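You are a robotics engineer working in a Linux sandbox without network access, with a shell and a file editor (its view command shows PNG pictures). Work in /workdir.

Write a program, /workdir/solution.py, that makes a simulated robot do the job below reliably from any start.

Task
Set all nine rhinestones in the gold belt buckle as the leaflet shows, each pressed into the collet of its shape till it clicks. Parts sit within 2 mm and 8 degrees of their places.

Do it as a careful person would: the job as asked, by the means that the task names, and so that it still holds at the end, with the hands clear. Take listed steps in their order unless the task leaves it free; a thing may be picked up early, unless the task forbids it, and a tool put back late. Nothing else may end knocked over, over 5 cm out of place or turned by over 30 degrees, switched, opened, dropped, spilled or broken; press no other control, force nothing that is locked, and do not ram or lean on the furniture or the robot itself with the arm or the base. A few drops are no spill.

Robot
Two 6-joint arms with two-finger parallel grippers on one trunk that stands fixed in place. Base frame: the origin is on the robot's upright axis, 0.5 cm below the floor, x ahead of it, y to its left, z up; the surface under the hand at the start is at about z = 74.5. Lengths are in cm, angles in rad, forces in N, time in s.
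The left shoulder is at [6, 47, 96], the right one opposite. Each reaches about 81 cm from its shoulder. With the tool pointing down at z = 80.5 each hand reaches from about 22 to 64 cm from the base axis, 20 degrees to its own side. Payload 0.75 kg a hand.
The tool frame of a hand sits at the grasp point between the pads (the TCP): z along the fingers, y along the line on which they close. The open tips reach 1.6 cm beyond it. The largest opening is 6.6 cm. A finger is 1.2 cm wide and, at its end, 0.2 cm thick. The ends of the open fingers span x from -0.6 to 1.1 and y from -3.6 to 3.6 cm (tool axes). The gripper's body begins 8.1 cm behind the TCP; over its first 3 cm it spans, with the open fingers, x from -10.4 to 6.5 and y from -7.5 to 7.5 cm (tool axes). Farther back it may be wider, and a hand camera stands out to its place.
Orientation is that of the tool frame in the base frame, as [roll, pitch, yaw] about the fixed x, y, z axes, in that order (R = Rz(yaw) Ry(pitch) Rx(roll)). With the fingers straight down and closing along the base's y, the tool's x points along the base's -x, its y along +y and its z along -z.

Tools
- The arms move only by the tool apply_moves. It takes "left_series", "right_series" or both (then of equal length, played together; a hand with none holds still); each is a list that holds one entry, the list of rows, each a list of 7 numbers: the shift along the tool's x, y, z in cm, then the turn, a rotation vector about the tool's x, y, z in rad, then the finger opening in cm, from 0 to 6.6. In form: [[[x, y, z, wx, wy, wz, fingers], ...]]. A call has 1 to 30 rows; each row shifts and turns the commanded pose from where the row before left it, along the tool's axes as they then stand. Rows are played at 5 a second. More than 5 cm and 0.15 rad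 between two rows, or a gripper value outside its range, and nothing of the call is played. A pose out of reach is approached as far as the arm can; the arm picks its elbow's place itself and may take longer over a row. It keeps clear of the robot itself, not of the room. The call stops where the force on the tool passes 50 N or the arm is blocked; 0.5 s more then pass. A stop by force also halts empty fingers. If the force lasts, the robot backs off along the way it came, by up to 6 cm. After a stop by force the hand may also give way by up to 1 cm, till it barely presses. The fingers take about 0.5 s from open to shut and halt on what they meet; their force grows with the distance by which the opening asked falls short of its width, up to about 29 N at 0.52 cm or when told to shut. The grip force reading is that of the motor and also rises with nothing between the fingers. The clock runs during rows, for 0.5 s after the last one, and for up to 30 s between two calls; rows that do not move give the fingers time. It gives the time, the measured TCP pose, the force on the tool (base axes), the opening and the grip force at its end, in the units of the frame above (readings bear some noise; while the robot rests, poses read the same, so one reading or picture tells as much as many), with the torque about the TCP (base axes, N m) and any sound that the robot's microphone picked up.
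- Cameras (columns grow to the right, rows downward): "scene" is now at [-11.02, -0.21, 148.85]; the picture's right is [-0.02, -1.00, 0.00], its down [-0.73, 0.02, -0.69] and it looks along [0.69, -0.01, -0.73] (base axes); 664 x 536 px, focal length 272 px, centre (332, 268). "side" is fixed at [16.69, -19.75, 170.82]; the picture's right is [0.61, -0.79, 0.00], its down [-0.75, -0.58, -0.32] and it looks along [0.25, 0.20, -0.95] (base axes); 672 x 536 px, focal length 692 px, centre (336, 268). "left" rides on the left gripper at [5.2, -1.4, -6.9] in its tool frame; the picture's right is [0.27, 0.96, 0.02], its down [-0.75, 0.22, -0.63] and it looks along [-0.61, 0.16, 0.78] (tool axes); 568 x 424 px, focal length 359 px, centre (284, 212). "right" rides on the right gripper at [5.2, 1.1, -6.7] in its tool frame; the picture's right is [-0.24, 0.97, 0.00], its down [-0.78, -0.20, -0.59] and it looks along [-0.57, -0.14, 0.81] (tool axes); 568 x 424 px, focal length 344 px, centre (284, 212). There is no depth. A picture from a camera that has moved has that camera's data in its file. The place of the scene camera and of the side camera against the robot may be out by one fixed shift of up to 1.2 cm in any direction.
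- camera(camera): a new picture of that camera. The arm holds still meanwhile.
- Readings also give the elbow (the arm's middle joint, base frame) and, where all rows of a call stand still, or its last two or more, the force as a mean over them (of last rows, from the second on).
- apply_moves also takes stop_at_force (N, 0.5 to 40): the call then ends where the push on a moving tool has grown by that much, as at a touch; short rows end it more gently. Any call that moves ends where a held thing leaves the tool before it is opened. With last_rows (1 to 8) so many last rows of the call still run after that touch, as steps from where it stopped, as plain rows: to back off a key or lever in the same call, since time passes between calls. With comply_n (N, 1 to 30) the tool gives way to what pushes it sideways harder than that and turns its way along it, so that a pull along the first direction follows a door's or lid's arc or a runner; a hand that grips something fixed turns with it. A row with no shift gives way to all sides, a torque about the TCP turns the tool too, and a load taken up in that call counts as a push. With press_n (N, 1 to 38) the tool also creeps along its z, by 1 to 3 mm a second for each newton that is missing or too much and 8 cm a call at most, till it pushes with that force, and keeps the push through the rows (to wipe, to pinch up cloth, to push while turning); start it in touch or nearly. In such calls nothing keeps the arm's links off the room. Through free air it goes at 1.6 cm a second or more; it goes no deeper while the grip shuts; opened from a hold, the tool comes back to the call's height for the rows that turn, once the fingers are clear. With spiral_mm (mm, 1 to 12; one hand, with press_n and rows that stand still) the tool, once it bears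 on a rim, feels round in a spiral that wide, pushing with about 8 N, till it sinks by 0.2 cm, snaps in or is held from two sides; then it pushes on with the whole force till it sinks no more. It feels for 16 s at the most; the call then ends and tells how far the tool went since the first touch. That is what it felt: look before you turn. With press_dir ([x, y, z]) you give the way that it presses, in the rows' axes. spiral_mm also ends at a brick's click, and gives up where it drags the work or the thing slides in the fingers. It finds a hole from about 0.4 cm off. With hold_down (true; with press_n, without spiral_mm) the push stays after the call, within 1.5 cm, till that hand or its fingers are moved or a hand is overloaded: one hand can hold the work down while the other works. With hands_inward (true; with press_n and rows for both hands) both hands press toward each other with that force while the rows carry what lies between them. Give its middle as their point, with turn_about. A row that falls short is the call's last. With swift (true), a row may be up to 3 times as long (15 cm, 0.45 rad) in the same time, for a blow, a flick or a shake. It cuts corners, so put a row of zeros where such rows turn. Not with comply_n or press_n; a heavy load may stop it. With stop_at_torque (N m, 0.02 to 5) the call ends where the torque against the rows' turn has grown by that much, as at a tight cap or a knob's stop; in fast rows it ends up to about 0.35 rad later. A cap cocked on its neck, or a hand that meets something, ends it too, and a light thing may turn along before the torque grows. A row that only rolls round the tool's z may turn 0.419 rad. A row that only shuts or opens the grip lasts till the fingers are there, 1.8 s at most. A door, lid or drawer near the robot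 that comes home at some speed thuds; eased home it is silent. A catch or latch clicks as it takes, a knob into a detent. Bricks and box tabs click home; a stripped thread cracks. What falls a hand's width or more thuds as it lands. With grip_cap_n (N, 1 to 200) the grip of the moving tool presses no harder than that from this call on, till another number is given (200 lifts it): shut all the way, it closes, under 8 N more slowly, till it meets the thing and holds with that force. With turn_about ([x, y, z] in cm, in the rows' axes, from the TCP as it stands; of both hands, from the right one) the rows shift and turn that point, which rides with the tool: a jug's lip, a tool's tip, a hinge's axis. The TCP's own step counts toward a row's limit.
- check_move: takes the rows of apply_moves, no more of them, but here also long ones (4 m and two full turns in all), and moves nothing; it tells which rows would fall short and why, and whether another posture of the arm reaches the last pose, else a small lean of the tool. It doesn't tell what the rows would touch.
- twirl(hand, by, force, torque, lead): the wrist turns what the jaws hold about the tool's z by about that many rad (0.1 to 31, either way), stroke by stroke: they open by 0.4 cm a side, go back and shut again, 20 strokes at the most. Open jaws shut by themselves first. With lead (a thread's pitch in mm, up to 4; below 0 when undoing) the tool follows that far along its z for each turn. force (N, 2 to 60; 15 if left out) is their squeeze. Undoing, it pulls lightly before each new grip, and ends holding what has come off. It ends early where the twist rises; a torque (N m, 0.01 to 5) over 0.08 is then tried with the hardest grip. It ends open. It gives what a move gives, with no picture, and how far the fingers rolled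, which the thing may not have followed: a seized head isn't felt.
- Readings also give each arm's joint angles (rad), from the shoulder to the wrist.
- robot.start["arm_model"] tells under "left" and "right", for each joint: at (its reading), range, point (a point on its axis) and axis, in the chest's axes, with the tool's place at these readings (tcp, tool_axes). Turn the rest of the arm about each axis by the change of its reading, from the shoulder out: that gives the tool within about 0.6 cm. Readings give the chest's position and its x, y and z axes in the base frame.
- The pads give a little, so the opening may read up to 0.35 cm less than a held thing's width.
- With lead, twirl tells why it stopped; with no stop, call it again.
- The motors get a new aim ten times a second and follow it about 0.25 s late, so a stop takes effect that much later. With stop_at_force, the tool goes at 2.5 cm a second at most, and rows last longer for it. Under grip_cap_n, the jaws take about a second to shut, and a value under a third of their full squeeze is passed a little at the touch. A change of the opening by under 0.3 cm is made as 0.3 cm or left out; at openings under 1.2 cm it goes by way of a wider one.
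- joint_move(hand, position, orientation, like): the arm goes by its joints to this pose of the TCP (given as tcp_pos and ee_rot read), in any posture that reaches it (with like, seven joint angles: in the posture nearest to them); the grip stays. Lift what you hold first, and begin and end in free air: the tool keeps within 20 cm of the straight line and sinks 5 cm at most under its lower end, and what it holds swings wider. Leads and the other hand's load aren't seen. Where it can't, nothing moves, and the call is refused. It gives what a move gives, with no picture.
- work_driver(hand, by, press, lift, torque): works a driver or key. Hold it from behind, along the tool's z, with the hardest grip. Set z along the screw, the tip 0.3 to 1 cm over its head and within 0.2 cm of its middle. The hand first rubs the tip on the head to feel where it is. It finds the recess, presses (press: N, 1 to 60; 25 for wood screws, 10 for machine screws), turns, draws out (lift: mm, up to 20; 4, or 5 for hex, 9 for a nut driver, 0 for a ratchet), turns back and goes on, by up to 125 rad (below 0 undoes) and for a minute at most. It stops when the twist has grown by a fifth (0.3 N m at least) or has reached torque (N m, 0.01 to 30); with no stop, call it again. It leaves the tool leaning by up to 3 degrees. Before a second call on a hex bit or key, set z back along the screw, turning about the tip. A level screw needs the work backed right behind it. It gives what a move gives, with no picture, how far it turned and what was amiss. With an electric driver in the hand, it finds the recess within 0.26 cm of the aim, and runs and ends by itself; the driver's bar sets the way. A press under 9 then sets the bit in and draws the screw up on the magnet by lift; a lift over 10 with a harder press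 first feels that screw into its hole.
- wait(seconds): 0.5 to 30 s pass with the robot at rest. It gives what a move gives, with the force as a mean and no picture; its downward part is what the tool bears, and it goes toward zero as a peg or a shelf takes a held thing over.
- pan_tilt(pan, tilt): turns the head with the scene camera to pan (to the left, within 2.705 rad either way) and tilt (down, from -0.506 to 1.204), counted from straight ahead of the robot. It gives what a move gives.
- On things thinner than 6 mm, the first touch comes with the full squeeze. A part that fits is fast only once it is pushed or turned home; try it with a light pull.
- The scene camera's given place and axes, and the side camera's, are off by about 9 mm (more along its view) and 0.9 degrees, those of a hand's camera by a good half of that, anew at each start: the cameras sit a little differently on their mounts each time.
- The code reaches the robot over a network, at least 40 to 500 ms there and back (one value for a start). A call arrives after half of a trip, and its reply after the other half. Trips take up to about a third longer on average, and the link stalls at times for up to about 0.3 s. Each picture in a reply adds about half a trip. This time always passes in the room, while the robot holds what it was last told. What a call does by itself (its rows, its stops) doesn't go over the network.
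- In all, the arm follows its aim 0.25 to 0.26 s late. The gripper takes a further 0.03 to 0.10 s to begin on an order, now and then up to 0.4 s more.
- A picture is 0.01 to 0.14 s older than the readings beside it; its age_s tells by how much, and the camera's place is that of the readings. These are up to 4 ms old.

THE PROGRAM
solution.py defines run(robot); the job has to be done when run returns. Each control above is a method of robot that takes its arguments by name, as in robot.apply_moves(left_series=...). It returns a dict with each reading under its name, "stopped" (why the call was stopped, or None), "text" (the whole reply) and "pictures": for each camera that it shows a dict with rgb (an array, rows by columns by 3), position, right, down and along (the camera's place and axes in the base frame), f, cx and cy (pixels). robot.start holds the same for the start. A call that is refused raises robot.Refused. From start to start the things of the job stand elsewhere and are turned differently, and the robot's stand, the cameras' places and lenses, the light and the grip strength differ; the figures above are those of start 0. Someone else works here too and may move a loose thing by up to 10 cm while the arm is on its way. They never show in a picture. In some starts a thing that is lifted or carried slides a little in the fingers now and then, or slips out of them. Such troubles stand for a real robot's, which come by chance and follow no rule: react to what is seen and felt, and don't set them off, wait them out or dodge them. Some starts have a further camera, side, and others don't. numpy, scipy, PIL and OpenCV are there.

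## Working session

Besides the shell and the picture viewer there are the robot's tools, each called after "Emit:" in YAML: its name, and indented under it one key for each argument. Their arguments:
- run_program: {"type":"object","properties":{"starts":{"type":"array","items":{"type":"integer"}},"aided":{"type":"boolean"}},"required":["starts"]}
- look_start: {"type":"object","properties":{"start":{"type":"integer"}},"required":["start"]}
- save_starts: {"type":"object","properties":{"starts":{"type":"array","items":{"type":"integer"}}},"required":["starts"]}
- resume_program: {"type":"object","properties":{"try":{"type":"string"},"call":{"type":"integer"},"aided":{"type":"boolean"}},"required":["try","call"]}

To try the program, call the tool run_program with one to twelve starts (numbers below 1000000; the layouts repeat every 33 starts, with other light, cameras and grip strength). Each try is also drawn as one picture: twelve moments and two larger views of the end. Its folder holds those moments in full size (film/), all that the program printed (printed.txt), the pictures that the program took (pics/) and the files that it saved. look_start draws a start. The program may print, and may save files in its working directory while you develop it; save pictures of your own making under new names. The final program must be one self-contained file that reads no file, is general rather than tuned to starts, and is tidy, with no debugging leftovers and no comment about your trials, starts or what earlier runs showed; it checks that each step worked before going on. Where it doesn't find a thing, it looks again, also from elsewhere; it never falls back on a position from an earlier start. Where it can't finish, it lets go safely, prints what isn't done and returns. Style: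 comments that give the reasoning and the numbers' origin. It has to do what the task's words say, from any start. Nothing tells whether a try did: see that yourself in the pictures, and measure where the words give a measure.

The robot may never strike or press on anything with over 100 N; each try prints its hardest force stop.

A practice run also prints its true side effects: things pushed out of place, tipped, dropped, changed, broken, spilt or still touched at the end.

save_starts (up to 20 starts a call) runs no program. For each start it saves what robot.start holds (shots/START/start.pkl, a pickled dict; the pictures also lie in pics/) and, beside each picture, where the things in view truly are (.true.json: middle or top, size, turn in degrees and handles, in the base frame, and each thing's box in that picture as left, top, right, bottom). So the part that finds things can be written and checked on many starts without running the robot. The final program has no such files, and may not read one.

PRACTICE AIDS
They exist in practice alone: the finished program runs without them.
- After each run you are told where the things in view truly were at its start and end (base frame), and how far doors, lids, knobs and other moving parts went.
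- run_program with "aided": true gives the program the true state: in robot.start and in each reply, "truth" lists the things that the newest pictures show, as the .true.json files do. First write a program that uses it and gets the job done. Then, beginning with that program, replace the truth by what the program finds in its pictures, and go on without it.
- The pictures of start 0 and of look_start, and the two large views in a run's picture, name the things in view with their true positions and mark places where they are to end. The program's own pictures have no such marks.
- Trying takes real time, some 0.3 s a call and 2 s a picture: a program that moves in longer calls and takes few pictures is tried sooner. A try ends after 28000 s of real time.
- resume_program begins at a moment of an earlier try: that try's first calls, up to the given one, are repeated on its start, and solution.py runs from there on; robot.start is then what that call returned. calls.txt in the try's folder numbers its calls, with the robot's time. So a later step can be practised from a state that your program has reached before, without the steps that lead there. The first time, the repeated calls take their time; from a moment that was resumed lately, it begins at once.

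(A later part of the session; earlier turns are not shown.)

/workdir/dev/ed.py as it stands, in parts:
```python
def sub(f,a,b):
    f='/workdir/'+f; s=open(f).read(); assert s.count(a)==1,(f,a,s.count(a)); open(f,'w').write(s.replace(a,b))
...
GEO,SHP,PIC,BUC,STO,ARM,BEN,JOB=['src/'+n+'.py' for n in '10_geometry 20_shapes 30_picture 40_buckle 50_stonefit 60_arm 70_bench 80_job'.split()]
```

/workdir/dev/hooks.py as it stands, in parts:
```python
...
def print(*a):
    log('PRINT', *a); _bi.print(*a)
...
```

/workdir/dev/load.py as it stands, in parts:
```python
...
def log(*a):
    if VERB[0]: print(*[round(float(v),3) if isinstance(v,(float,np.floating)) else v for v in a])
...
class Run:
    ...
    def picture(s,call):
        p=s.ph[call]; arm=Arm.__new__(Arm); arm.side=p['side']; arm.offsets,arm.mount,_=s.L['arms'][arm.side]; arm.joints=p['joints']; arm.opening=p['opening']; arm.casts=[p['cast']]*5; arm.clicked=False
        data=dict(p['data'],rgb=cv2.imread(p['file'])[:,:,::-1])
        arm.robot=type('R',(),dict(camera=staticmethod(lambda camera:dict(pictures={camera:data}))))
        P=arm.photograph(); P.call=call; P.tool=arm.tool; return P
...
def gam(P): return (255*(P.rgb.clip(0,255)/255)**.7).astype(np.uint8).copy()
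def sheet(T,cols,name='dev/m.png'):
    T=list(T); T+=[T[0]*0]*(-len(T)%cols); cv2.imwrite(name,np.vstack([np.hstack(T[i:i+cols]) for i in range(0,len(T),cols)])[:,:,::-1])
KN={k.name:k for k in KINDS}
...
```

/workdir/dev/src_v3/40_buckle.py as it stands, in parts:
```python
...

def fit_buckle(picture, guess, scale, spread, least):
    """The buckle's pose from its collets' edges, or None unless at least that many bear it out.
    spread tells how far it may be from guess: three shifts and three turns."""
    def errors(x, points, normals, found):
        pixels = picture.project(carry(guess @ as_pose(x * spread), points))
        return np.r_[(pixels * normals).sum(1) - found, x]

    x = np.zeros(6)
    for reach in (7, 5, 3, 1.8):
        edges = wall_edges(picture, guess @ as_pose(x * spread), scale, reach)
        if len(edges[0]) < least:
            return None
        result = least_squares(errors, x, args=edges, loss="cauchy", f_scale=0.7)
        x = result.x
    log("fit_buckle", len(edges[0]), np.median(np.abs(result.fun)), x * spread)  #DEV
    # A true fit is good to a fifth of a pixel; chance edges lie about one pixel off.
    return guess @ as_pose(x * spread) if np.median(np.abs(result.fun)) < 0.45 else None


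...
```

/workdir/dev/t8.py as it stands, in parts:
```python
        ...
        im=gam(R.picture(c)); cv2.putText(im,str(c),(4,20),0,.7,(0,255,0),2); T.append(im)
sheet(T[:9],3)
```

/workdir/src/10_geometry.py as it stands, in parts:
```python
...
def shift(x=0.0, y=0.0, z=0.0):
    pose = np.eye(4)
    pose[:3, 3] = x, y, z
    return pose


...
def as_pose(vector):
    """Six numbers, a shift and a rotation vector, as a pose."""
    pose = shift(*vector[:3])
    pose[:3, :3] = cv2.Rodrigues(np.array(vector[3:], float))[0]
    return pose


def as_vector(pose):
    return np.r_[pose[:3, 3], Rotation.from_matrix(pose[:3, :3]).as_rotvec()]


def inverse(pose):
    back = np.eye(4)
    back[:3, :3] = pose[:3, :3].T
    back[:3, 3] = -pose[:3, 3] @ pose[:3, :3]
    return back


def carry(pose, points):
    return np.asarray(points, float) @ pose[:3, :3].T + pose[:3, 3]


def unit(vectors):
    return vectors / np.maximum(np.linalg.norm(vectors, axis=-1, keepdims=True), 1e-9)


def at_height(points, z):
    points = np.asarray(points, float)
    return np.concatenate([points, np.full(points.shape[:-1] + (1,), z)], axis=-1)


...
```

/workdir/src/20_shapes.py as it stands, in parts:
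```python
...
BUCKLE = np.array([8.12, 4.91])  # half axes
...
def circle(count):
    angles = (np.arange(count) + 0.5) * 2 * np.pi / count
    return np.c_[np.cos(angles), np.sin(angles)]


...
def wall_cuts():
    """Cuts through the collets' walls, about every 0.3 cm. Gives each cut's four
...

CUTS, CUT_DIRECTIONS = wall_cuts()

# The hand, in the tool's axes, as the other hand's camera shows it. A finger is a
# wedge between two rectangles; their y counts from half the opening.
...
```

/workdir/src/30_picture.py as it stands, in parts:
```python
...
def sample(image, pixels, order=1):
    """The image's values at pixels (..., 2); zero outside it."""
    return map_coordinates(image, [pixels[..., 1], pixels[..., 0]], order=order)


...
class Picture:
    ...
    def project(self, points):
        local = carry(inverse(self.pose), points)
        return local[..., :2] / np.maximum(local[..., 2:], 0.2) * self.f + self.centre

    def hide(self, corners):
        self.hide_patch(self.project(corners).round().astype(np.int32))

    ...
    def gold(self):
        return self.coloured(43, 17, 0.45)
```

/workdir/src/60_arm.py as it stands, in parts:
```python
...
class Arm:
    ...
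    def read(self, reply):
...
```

```bash
cd /workdir && awk -F'[][]' '($2>=266 && $2<=323) || ($2>=555 && $2<=650)' runs/021_start39/log.txt | grep -vE "settle|fit_buckle|lying|calibrated|relay |press (5|8|11|14|17|20|23) " | cut -c1-200; grep -B3 "heard: snap" runs/021_start39/log.txt | grep press | awk 'NR%3==0' | cut -c1-100
```

```text
[266] == advance pointed purple [49.13  -8.413 76.714] t 664.4
[271]   refit [ 0.035 -0.015  0.01   0.     0.001  0.004]
[271] seated pointed purple [49.13 -8.5  76.97] tilt 0.0 misfit 0.751 | err [-0.27 -0.6   0.07] -2.3 true tilt 0
[271] in collet 0.111 -0.012 0.143 -0.031 0.751
[271] pressing right 0.188 14.324
[274]   refit [ 0.036  0.036 -0.039 -0.    -0.    -0.   ]
[279]   touch [-0.026 -0.038 -0.043] 0.89
[287]   press 26 [ 1.16  0.16 25.79] [ 0.091 -0.059 -0.228]
[288]   press 29 [ 3.37  1.28 31.45] [ 0.095 -0.05  -0.239]
[289]   press 32 [ 4.63  3.17 32.17] [ 0.115 -0.024 -0.26 ]
[290]   press 34 [ 4.83  3.21 34.73] [ 0.115 -0.024 -0.27 ]
[291]   press 36 [ 2.22  1.68 36.01] [ 0.116 -0.021 -0.269]
[292]   press 38 [ 2.68  1.84 39.81] [ 0.106 -0.033 -0.28 ]
[293]   press 40 [ 4.03  2.65 39.52] [ 0.107 -0.023 -0.301]
[294]   press 42 [ 6.47  4.86 42.5 ] [ 0.107 -0.013 -0.311]
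[297]   TRUE [0.13 0.52 0.27] yaw 0.5 tilt 0 [76.2, 77.5]
[297] PRINT Setback: the pointed purple stone didn't click
[297] == advance pointed purple [49.128 -8.498 76.915] t 722.0
[301]   refit [-0.058  0.057  0.006  0.     0.001 -0.013]
[301] seated pointed purple [49.14 -8.33 76.85] tilt 0.0 misfit 0.814 | err [-0.16 -0.43 -0.05] -1.3 true tilt 0
[301] in collet -0.031 0.005 0.021 -0.001 0.814
[301] pressing right 0.188 14.324
[306]   refit None
[311]   touch [ 0.048 -0.026 -0.024] 1.08
[319]   press 26 [-0.51 -2.12 24.98] [ 0.109 -0.008 -0.196]
[320] TEXT heard: snap
[320]   press 29 [ 4.85  3.6  30.3 ] [ 0.117  0.053 -0.309]
[321] CLICK pointed purple (6.5625, 0)
[323]   TRUE [0.27 0.46 0.07] yaw 1.3 tilt 0 [76.1, 77.3]
[323] == advance pointed purple [33.894  3.011 74.217] t 777.4
[555] == advance round pink [51.582  0.512 76.78 ] t 1309.0
[559]   refit None
[559] seated round pink [51.6   0.47 76.84] tilt 0.0 misfit 0.837 | err [-0.1  -0.53 -0.06] 0.9 true tilt 0
[559] in collet 0.002 0.073 0.012 0.02 0.837
[559] pressing left 0.504 23.491
[564]   refit None
[567]   touch [ 0.111 -0.045 -0.025] 1.66
[573]   touch [-0.079 -0.062  0.034] 1.0
[581]   press 26 [ 1.97 -2.13 29.39] [-0.166  0.025 -0.158]
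[582]   press 29 [ 3.96 -4.14 32.34] [-0.146  0.014 -0.153]
[583]   press 32 [ 2.19 -1.89 36.63] [-0.16   0.044 -0.154]
[584]   press 34 [ 2.08 -2.73 38.52] [-0.174  0.074 -0.155]
[585]   press 36 [ 2.66 -3.37 40.09] [-0.194  0.113 -0.165]
[586]   press 38 [ 3.99 -4.56 41.9 ] [-0.218  0.126 -0.164]
[587]   press 40 [ 1.11 -1.63 44.58] [-0.215  0.133 -0.164]
[590]   TRUE [0.27 0.54 0.27] yaw -2.7 tilt 0 [76.2, 77.5]
[590] PRINT Setback: the round pink stone didn't click
[590] == advance round pink [51.603  0.469 76.783] t 1376.1
[594]   refit None
[594] seated round pink [51.65  0.48 76.9 ] tilt 0.0 misfit 0.847 | err [-0.15 -0.52  0.  ] -0.5 true tilt 0
[594] in collet -0.003 0.124 0.072 -0.056 0.847
[594] pressing right 0.505 23.491
[601]   refit None
[607]   touch [ 0.078 -0.03  -0.068] 0.89
[615]   press 26 [ 1.92  1.48 29.18] [-0.07  -0.032 -0.243]
[616]   press 29 [ 2.65  2.68 33.4 ] [-0.07  -0.011 -0.244]
[617]   press 32 [ 1.52  1.28 36.97] [-0.076 -0.009 -0.254]
[618]   press 34 [-0.42 -0.95 38.7 ] [-0.075  0.001 -0.263]
[619]   press 36 [ 4.41  4.24 42.08] [-0.035  0.035 -0.294]
[620]   press 38 [ 3.81  3.61 44.73] [-0.05   0.02  -0.293]
[623]   TRUE [0.27 0.64 0.27] yaw -6.7 tilt 0 [76.2, 77.5]
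[623] PRINT Setback: the round pink stone didn't click
[623] == advance round pink [51.654  0.479 76.844] t 1438.1
[627]   refit None
[627] seated round pink [51.68  0.4  76.95] tilt 0.0 misfit 0.871 | err [-0.12 -0.7   0.05] 3.6 true tilt 0
[627] in collet 0.078 0.138 0.12 -0.055 0.871
[627] pressing left 0.728 23.491
[632]   refit None
[639]   touch [ 0.058 -0.053 -0.025] 1.8
[643] TEXT heard: snap
[644] CLICK round pink (-1.997, 3.233)
[646]   TRUE [0.27 0.54 0.07] yaw -6.7 tilt 0 [76.1, 77.3]
[648] inspect None
[648]   shows oblong red (0, 0) 0 20
[648]   shows square green (-3.519, 0) 0 20
[648]   shows square green (3.519, 0) 0 20
[648]   shows pointed purple (6.5625, 0) 0 20
[648]   shows pointed purple (-6.5625, 0) 0 20
[648]   shows round pink (-1.997, -3.233) 0 20
[648]   shows round pink (1.997, -3.233) 0 17
[648]   shows round pink (1.997, 3.233) 0 15
[648]   shows round pink (-1.997, 3.233) 0 20
[650] END t 1501.0 cpu 52.674
[132]   press 20 [ 3.19  1.9  20.51] [ 0.084 -0.008 -0.189]
[238]   press 14 [ 2.66  2.48 16.01] [ 0.086  0.124 -0.163]
[318]   press 23 [ 3.15  2.13 25.13] [ 0.133  0.013 -0.198]
[363]   press 20 [-1.87  1.74 23.03] [ 0.084  0.11  -0.145]
[407]   press 8 [-0.64  0.77 10.35] [-0.019 -0.061 -0.102]
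[458]   press 8 [ 3.04  1.6  10.8 ] [-0.023  0.044 -0.128]
[519]   press 29 [ 0.32 -1.28 27.24] [-0.02  -0.061 -0.227]
[641]   press 8 [-2.86  3.21  8.73] [ 0.042 -0.012 -0.061]
```

```bash
cd /workdir && cat dev/load.py; python3 - <<'E'
import glob,re,collections
st=collections.Counter()
for f in sorted(glob.glob('runs/02[01]_*/log.txt')+glob.glob('runs/018_*/log.txt')):
    if '021_start37' in f: continue
    L=open(f).read().split('\n'); n=0
    for i,l in enumerate(L):
        if 'CLICK' in l: n+=1
        if ' refit' in l:
            r='ok' if 'None' not in l else ('resid' if 'fit_buckle' in L[i-1] else 'count')
            st[n,r]+=1
        if "didn't click" in l: print(f,l,n)
for n in range(9): print(n,[ (r,st[n,r]) for r in('ok','count','resid')])
E
grep -h "inspect \[" runs/0{18,20,21}*/log.txt | grep -v start37 | sed 's/.*inspect//; s/[][]//g' | awk '{print $3}' | sort -g | sed -n '1,4p;$p' ; grep -h "inspect \[" runs/0{18,20}*/log.txt | sed 's/.*inspect//; s/[][]//g' | awk '{print $3}' | sort -g | tail -3
```

```text
import glob,pickle,json,time,sys,os
for f in sorted(glob.glob('/workdir/src/*.py')): exec(compile(open(f).read(),f,'exec'))
np.set_printoptions(precision=3,suppress=True,linewidth=200)
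VERB=[0]
def log(*a):
    if VERB[0]: print(*[round(float(v),3) if isinstance(v,(float,np.floating)) else v for v in a])
def things(s):
    th={}
    for f in glob.glob(f'/workdir/shots/{s}/pics/*.true.json'):
        for t in json.load(open(f))['things']:
            if 'centre' in t: th[t['name'],tuple(t['centre'])]=t
    return list(th.values())
class Run:
    def __init__(s,name):
        s.dir=glob.glob(f'/workdir/runs/{name}')[0]; s.L=pickle.load(open(s.dir+'/log.pkl','rb'))
        f=sorted([x for x in glob.glob(s.dir+'/pics/*.png') if x.endswith(('left.png','right.png')) and '/000_' not in x],key=lambda x:int(os.path.basename(x).split('_')[0]))
        f=f[len(f)-len(s.L['photos']):]; s.ph={p['call']:dict(p,file=x) for p,x in zip(s.L['photos'],f)}
        s.buckle,s.scale,s.leaflet=s.L['bench']; s.fits=s.L['fits']
    def picture(s,call):
        p=s.ph[call]; arm=Arm.__new__(Arm); arm.side=p['side']; arm.offsets,arm.mount,_=s.L['arms'][arm.side]; arm.joints=p['joints']; arm.opening=p['opening']; arm.casts=[p['cast']]*5; arm.clicked=False
        data=dict(p['data'],rgb=cv2.imread(p['file'])[:,:,::-1])
        arm.robot=type('R',(),dict(camera=staticmethod(lambda camera:dict(pictures={camera:data}))))
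        P=arm.photograph(); P.call=call; P.tool=arm.tool; return P
def dev_photo(*a): pass
def gam(P): return (255*(P.rgb.clip(0,255)/255)**.7).astype(np.uint8).copy()
def sheet(T,cols,name='dev/m.png'):
    T=list(T); T+=[T[0]*0]*(-len(T)%cols); cv2.imwrite(name,np.vstack([np.hstack(T[i:i+cols]) for i in range(0,len(T),cols)])[:,:,::-1])
KN={k.name:k for k in KINDS}
def tile(P,kind,pose,scale,o,text,N=300,half=2.3,extra=None):
    uv=P.project(carry(pose,MIDDLE)); w=P.pixels_per_cm(pose[:3,3])*half; sc=N/(2*w)
    im=cv2.warpAffine(gam(P),np.array([[1/sc,0,uv[0]-w],[0,1/sc,uv[1]-w]]),(N,N),flags=cv2.INTER_CUBIC|cv2.WARP_INVERSE_MAP)
    cv2.polylines(im,[cv2.convexHull(((P.project(carry(pose,kind.corners*scale))-uv+w)*sc*16).astype(np.int32))],True,(0,255,255),1,cv2.LINE_AA,4)
    if o is not None:
        for q in (o-uv+w)*sc: cv2.circle(im,tuple(int(v*16) for v in q),14,(255,255,255),-1,cv2.LINE_AA,4)
    cv2.putText(im,f'{P.call} {text}',(2,14),0,.5,(0,255,0),1); return im
def dev_sight(*a): pass
def dev_fit(*a): pass
runs/018_start4/log.txt [338] PRINT Setback: the pointed purple stone didn't click 4
runs/020_start41/log.txt [303] PRINT Setback: the square green stone didn't click 2
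runs/020_start41/log.txt [378] PRINT Setback: the square green stone didn't click 2
runs/021_start39/log.txt [297] PRINT Setback: the pointed purple stone didn't click 3
runs/021_start39/log.txt [590] PRINT Setback: the round pink stone didn't click 8
runs/021_start39/log.txt [623] PRINT Setback: the round pink stone didn't click 8
0 [('ok', 87), ('count', 0), ('resid', 0)]
1 [('ok', 87), ('count', 0), ('resid', 1)]
2 [('ok', 93), ('count', 0), ('resid', 0)]
3 [('ok', 78), ('count', 11), ('resid', 0)]
4 [('ok', 79), ('count', 10), ('resid', 0)]
5 [('ok', 84), ('count', 13), ('resid', 0)]
6 [('ok', 47), ('count', 38), ('resid', 0)]
7 [('ok', 31), ('count', 53), ('resid', 0)]
8 [('ok', 0), ('count', 85), ('resid', 0)]
-0.046
-0.041
-0.04
-0.036
0.649
0.024
0.032
0.07
```

```bash
cd /workdir && rm -f dev/m.png && cat > dev/t24.py <<'E'
exec(open('dev/load.py').read())
R=Run(sys.argv[1]); T=[]
for c in map(int,sys.argv[2:]):
    P=R.picture(c); im=gam(P)
    im=cv2.resize(im,None,fx=1.5,fy=1.5,interpolation=cv2.INTER_CUBIC)
    for q in P.project(carry(R.buckle,CUTS[:,2:].reshape(-1,3)*R.scale)): cv2.circle(im,tuple(int(((v+.5)*1.5-.5)*16) for v in q),14,(0,255,255),-1,cv2.LINE_AA,4)
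    for q in P.project(carry(R.buckle,at_height(BUCKLE*circle(100),0)*R.scale)): cv2.circle(im,tuple(int(((v+.5)*1.5-.5)*16) for v in q),14,(0,255,0),-1,cv2.LINE_AA,4)
    T.append(im)
sheet(T,2)
E
python3 dev/t24.py 021_start39 559 564 601 632
```

```text
(no output)
```

View /workdir/dev/m.png

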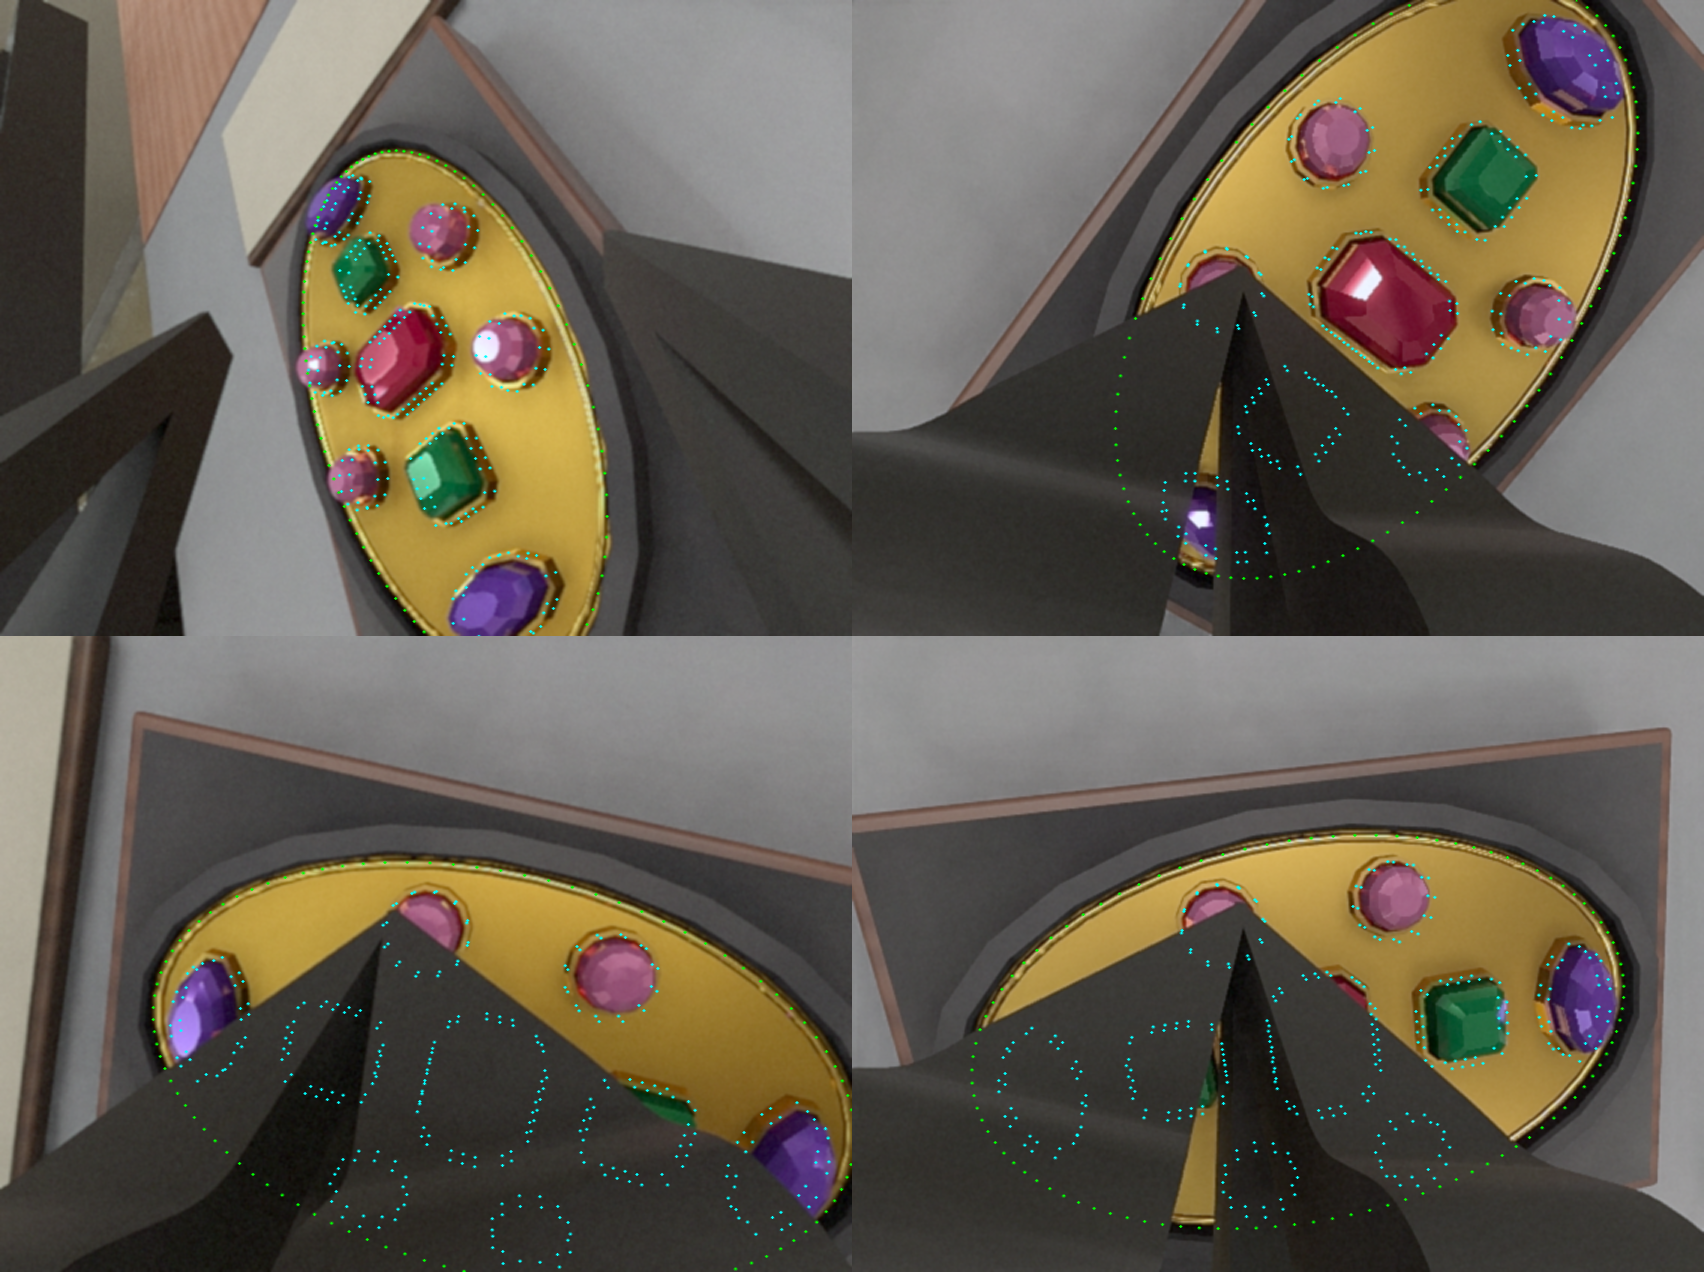

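```bash
cd /workdir && rm -f dev/m.png && cat > dev/t25.py <<'E'
exec(open('dev/load.py').read())
# unwrap the rim in several pictures
T=[]
for name,calls in (('021_start39',None),('020_start5',None),('018_start13',None)):
    R=Run(name); cs=sorted(R.ph)
    n=0
    for c in cs[2:]:
        P=R.picture(c)
        if np.linalg.norm(P.pose[:3,3]-R.buckle[:3,3])>13: continue
        pose=fit_buckle(P,R.buckle,R.scale,[0.15,0.15,0.05,0.005,0.005,0.015],30)
        if pose is None: continue
        ang=np.linspace(0,2*np.pi,1500); e=np.c_[np.cos(ang),np.sin(ang)]; nrm=unit(e/BUCKLE)
        off=np.linspace(-0.8,0.5,90)
        pts=(BUCKLE*e)[None]+off[:,None,None]*nrm[None]
        px=P.project(carry(pose,at_height(pts,0)*R.scale)).astype(np.float32)
        im=cv2.remap(gam(P),px,None,cv2.INTER_CUBIC); im[np.argmin(abs(off)),::10]=(0,255,0); im[-1]=255
        T.append(im); n+=1
        if n==4: break
sheet(T,1)
E
python3 dev/t25.py
```

```text
(no output)
```

View /workdir/dev/m.png

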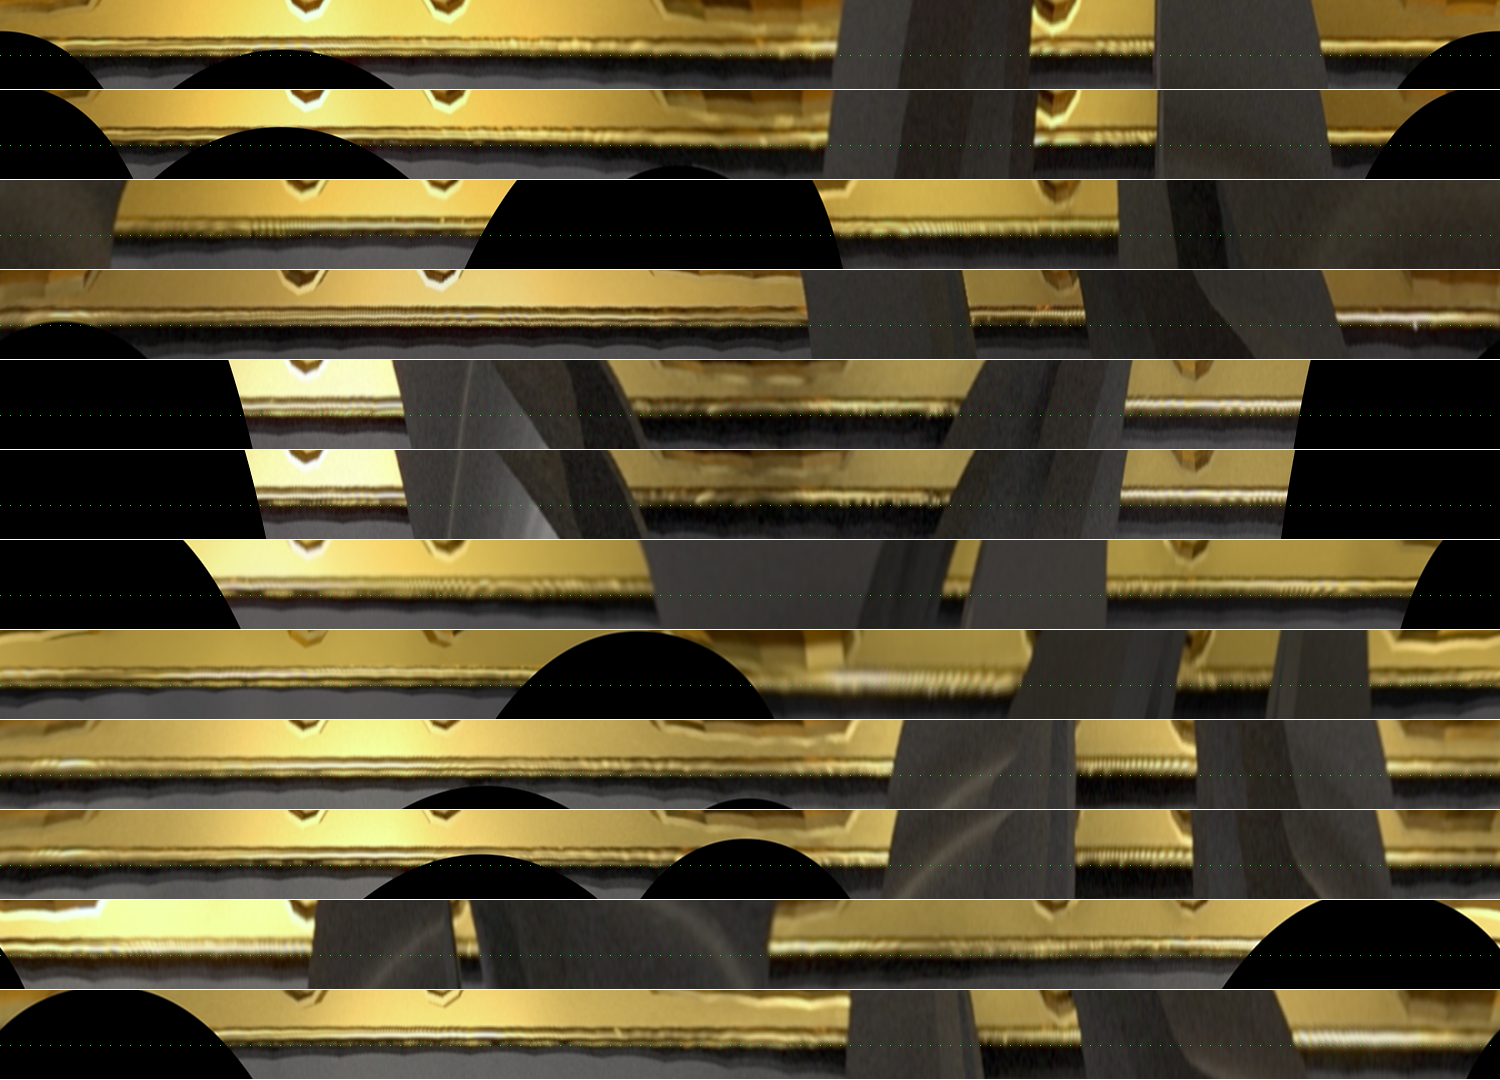

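```bash
cd /workdir && cat > dev/t26.py <<'E'
exec(open('dev/load.py').read())
D=[]
for name in ('021_start39','020_start5','018_start13','021_start42','021_start80','020_start12','021_start17','020_start18'):
    R=Run(name); cs=sorted(R.ph); n=0
    for c in cs[2:]:
        P=R.picture(c)
        if np.linalg.norm(P.pose[:3,3]-R.buckle[:3,3])>16: continue
        pose=fit_buckle(P,R.buckle,R.scale,[0.15,0.15,0.05,0.005,0.005,0.015],60)
        if pose is None: continue
        e=circle(150); nrm=unit(e/BUCKLE); off=np.arange(-0.5,-0.05,0.005)
        pts=(BUCKLE*e)[:,None]+off[None,:,None]*nrm[:,None]
        W=carry(pose,at_height(pts,0)*R.scale); px=P.project(W)
        light=sample(P.rgb[...,:2].mean(2),px)
        dark=light<0.87*light[:,:1]; f=dark.argmax(1)
        ok=(f>10)&(sample(P.gold()&~P.hidden,px[:,0],0)>0)&(sample(1-P.hidden,px[:,-1],0)>0)
        ray=unit(W[:,0]-P.pose[:3,3]); sl=((ray@pose[:3,:3])[:,:2]*nrm).sum(1)/-ray[:,2]
        for i in np.nonzero(ok)[0]: D.append((off[f[i]],e[i,0]**2,sl[i],len(name)*0+hash(name)%1000))
        n+=1
        if n==14: break
D=np.array(D); print(len(D))
for lo in np.arange(0,1,0.1):
    m=(D[:,1]>=lo)&(D[:,1]<lo+.1); print('cos2',round(lo,1),m.sum(),np.percentile(D[m,0],[10,25,50,75,90]))
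for lo in np.arange(-1.2,1.4,0.2):
    m=(D[:,2]>=lo)&(D[:,2]<lo+.2)
    if m.sum(): print('slope',round(lo,1),m.sum(),np.percentile(D[m,0],[10,25,50,75,90]))
for r in set(D[:,3]):
    m=D[:,3]==r; print(r,m.sum(),np.percentile(D[m,0],[10,25,50,75,90]))
E
python3 dev/t26.py
```

```text
10304
cos2 0.0 2527 [-0.32  -0.305 -0.295 -0.285 -0.265]
cos2 0.1 1291 [-0.315 -0.305 -0.295 -0.285 -0.27 ]
cos2 0.2 651 [-0.315 -0.3   -0.295 -0.29  -0.28 ]
cos2 0.3 926 [-0.315 -0.305 -0.295 -0.285 -0.28 ]
cos2 0.4 581 [-0.31  -0.305 -0.295 -0.285 -0.275]
cos2 0.5 830 [-0.31  -0.3   -0.29  -0.285 -0.275]
cos2 0.6 530 [-0.31  -0.3   -0.29  -0.28  -0.275]
cos2 0.7 742 [-0.31  -0.3   -0.29  -0.28  -0.275]
cos2 0.8 692 [-0.31  -0.3   -0.285 -0.28  -0.27 ]
cos2 0.9 1534 [-0.335 -0.3   -0.285 -0.275 -0.26 ]
slope -1.0 33 [-0.31  -0.205 -0.18  -0.155 -0.126]
slope -0.8 83 [-0.315 -0.31  -0.3   -0.292 -0.192]
slope -0.6 199 [-0.305 -0.3   -0.29  -0.28  -0.135]
slope -0.4 610 [-0.3   -0.295 -0.285 -0.275 -0.145]
slope -0.2 1053 [-0.3   -0.295 -0.29  -0.28  -0.265]
slope -0.0 1484 [-0.3   -0.295 -0.285 -0.28  -0.27 ]
slope 0.2 1787 [-0.305 -0.3   -0.29  -0.285 -0.275]
slope 0.4 1632 [-0.31  -0.3   -0.295 -0.285 -0.275]
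slope 0.6 1259 [-0.335 -0.31  -0.3   -0.29  -0.275]
slope 0.8 1400 [-0.325 -0.315 -0.305 -0.29  -0.265]
slope 1.0 454 [-0.335 -0.32  -0.305 -0.29  -0.265]
slope 1.2 144 [-0.345 -0.325 -0.315 -0.295 -0.275]
483.0 1290 [-0.31 -0.3  -0.29 -0.28 -0.26]
844.0 1378 [-0.32  -0.305 -0.295 -0.285 -0.275]
432.0 1230 [-0.315 -0.3   -0.295 -0.28  -0.26 ]
369.0 1156 [-0.315 -0.305 -0.295 -0.28  -0.265]
978.0 1410 [-0.32  -0.3   -0.29  -0.28  -0.265]
316.0 1307 [-0.32  -0.305 -0.295 -0.285 -0.275]
380.0 1433 [-0.315 -0.3   -0.29  -0.285 -0.275]
126.0 1100 [-0.315 -0.305 -0.295 -0.285 -0.265]
```

```bash
cd /workdir && cp -r src dev/src_v4 && cat dev/ed.py && python3 - <<'E'
exec(open('dev/ed.py').read())
sub(SHP,'''CUTS, CUT_DIRECTIONS = wall_cuts()
''','''CUTS, CUT_DIRECTIONS = wall_cuts()
BEAD = at_height((BUCKLE - 0.29) * circle(90), 0.0)  # the inner edge of the bead round the buckle's face
''')
sub(BUC,'''def fit_buckle(picture, guess, scale, spread, least):
    """The buckle's pose from its collets' edges, or None unless at least that many bear it out.''','''def bead_edges(picture, pose, scale, reach):
    """The same for the bead, which still shows when stones hide the collets.
    Its edge is where the face first darkens on the way out."""
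    pixels = picture.project(carry(pose, BEAD * scale))
    normals = unit(np.roll(pixels, -1, 0) - np.roll(pixels, 1, 0))[:, ::-1] * [-1, 1]
    offsets = np.arange(-reach - 1, reach, 0.1)
    lines = pixels[:, None] + normals[:, None] * offsets[:, None]
    light = sample(picture.rgb[..., :2].mean(2), lines)
    first = (light < 0.87 * light[:, :1]).argmax(1)
    shown = (first > 10) & (sample(picture.gold(), lines[:, 0], 0) > 0) & sample(1 - picture.hidden, lines, 0).all(1)
    return BEAD[shown] * scale, normals[shown], ((pixels * normals).sum(1) + offsets[first])[shown]


def fit_buckle(picture, guess, scale, spread, least):
    """The buckle's pose from its edges, or None unless at least that many bear it out.''')
sub(BUC,'''        edges = wall_edges(picture, guess @ as_pose(x * spread), scale, reach)
''','''        found = [seek(picture, guess @ as_pose(x * spread), scale, reach) for seek in (wall_edges, bead_edges)]
        edges = [np.concatenate(part) for part in zip(*found)]
''')
E
cat > dev/t27.py <<'E'
exec(open('dev/load.py').read())
import re
W,B=wall_edges,bead_edges
none=lambda *a:(np.zeros((0,3)),np.zeros((0,2)),np.zeros(0))
rng=np.random.default_rng(0)
SP=[0.15,0.15,0.05,0.005,0.005,0.015]
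out=[];fail=0;tot=0;late=[]
for name in sys.argv[1:]:
    R=Run(name); L=open(R.dir+'/log.txt').read().split('\n'); filled=[]
    for l in L:
        m=re.match(r'\[(\d+)\] CLICK (\w+ \w+) (.*)',l)
        if m: filled.append((KN[m[2]],eval(m[3])))
        m=re.match(r'\[(\d+)\]   refit',l)
        if not m: continue
        P=R.picture(int(m[1]))
        for k,p in filled: P.hide(carry(R.buckle@shift(*np.multiply(p,R.scale)),1.05*R.scale*k.corners))
        def guess(): return R.buckle@as_pose(np.r_[rng.uniform(-.1,.1,2),0,0,0,rng.uniform(-.01,.01)])
        wall_edges,bead_edges=W,none; a=fit_buckle(P,R.buckle,R.scale,SP,30)
        wall_edges,bead_edges=none,B; b=fit_buckle(P,guess(),R.scale,SP,14)
        wall_edges,bead_edges=W,B; c=fit_buckle(P,guess(),R.scale,SP,14); c2=fit_buckle(P,guess(),R.scale,SP,14)
        tot+=1; fail+=c is None
        if a is not None and b is not None and c is not None: out.append(np.r_[as_vector(inverse(a)@b)[[0,1,2,5]],as_vector(inverse(a)@c)[[0,1,2,5]]])
        if a is None and c is not None and c2 is not None: late.append(np.r_[as_vector(inverse(R.buckle)@c)[[0,1,2,5]],as_vector(inverse(c2)@c)[[0,1,2,5]]])
print(tot,fail,len(out),len(late))
print(np.percentile(np.abs(out),[50,90,100],axis=0)); print(np.percentile(np.abs(late),[50,90,100],axis=0))
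E
python3 dev/t27.py 021_start39 020_start5 018_start13 021_start42 021_start80 020_start12 021_start17
```

```text
def sub(f,a,b):
    f='/workdir/'+f; s=open(f).read(); assert s.count(a)==1,(f,a,s.count(a)); open(f,'w').write(s.replace(a,b))
def between(f,a,b,new):
    f='/workdir/'+f; s=open(f).read(); assert s.count(a)==1,(f,a,s.count(a)); i=s.index(a); j=s.index(b,i); open(f,'w').write(s[:i]+new+s[j:])
GEO,SHP,PIC,BUC,STO,ARM,BEN,JOB=['src/'+n+'.py' for n in '10_geometry 20_shapes 30_picture 40_buckle 50_stonefit 60_arm 70_bench 80_job'.split()]
195 5 105 77
[[0.01  0.007 0.02  0.002 0.002 0.003 0.008 0.   ]
 [0.039 0.037 0.07  0.01  0.014 0.009 0.019 0.002]
 [0.216 0.234 0.303 0.02  0.195 0.18  0.155 0.007]]
[[0.022 0.034 0.023 0.004 0.001 0.001 0.001 0.   ]
 [0.071 0.113 0.062 0.014 0.005 0.003 0.006 0.001]
 [0.19  0.169 0.137 0.043 0.031 0.05  0.022 0.005]]
```

```bash
cd /workdir && rm -f dev/m.png && python3 - <<'E'
s=open('dev/t27.py').read()
s=s.replace("out=[];","T=[];out=[];")
s=s.replace("        tot+=1;","""        def show(ps):
            im=gam(P); im[P.hidden>0]//=2
            for p,col in zip(ps,((0,0,255),(255,0,0))):
                if p is not None:
                    for q in P.project(carry(p,np.r_[BEAD,CUTS[:,2]]*R.scale)): cv2.circle(im,tuple(int(v*16) for v in q),12,col,-1,cv2.LINE_AA,4)
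            cv2.putText(im,name+' '+m[1],(2,14),0,.5,(0,255,0),1); T.append(im)
        ref=R.buckle if a is None else a
        if c is None or np.abs(as_vector(inverse(ref)@c)*[1,1,1,0,0,6]).max()>(0.17 if a is None else 0.06): show([ref,c]); print(name,m[1],a is None,c is None or as_vector(inverse(ref)@c))
        tot+=1;""")
s+="sheet(T[:9],3)\n"
open('dev/t28.py','w').write(s)
E
python3 dev/t28.py 021_start39 020_start5 018_start13 021_start42 021_start80 020_start12 021_start17
```

```text
021_start39 301 False [ 0.195  0.18   0.155 -0.001 -0.001  0.007]
020_start5 250 True [-0.207 -0.031  0.305  0.107  0.001  0.01 ]
020_start5 268 True [-0.19  -0.086 -0.024  0.    -0.001  0.005]
020_start5 325 False True
020_start5 535 True True
018_start13 254 False True
018_start13 455 True [ 0.025  0.066  0.03  -0.001 -0.014  0.043]
018_start13 507 True True
021_start80 255 False True
020_start12 273 False [ 0.177  0.113  0.097 -0.008  0.     0.005]
021_start17 259 False [ 0.068 -0.017 -0.041 -0.001  0.001 -0.001]
195 5 105 77
[[0.01  0.007 0.02  0.002 0.002 0.003 0.008 0.   ]
 [0.039 0.037 0.07  0.01  0.014 0.009 0.019 0.002]
 [0.216 0.234 0.303 0.02  0.195 0.18  0.155 0.007]]
[[0.022 0.034 0.023 0.004 0.001 0.001 0.001 0.   ]
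 [0.071 0.113 0.062 0.014 0.005 0.003 0.006 0.001]
 [0.19  0.169 0.137 0.043 0.031 0.05  0.022 0.005]]
```

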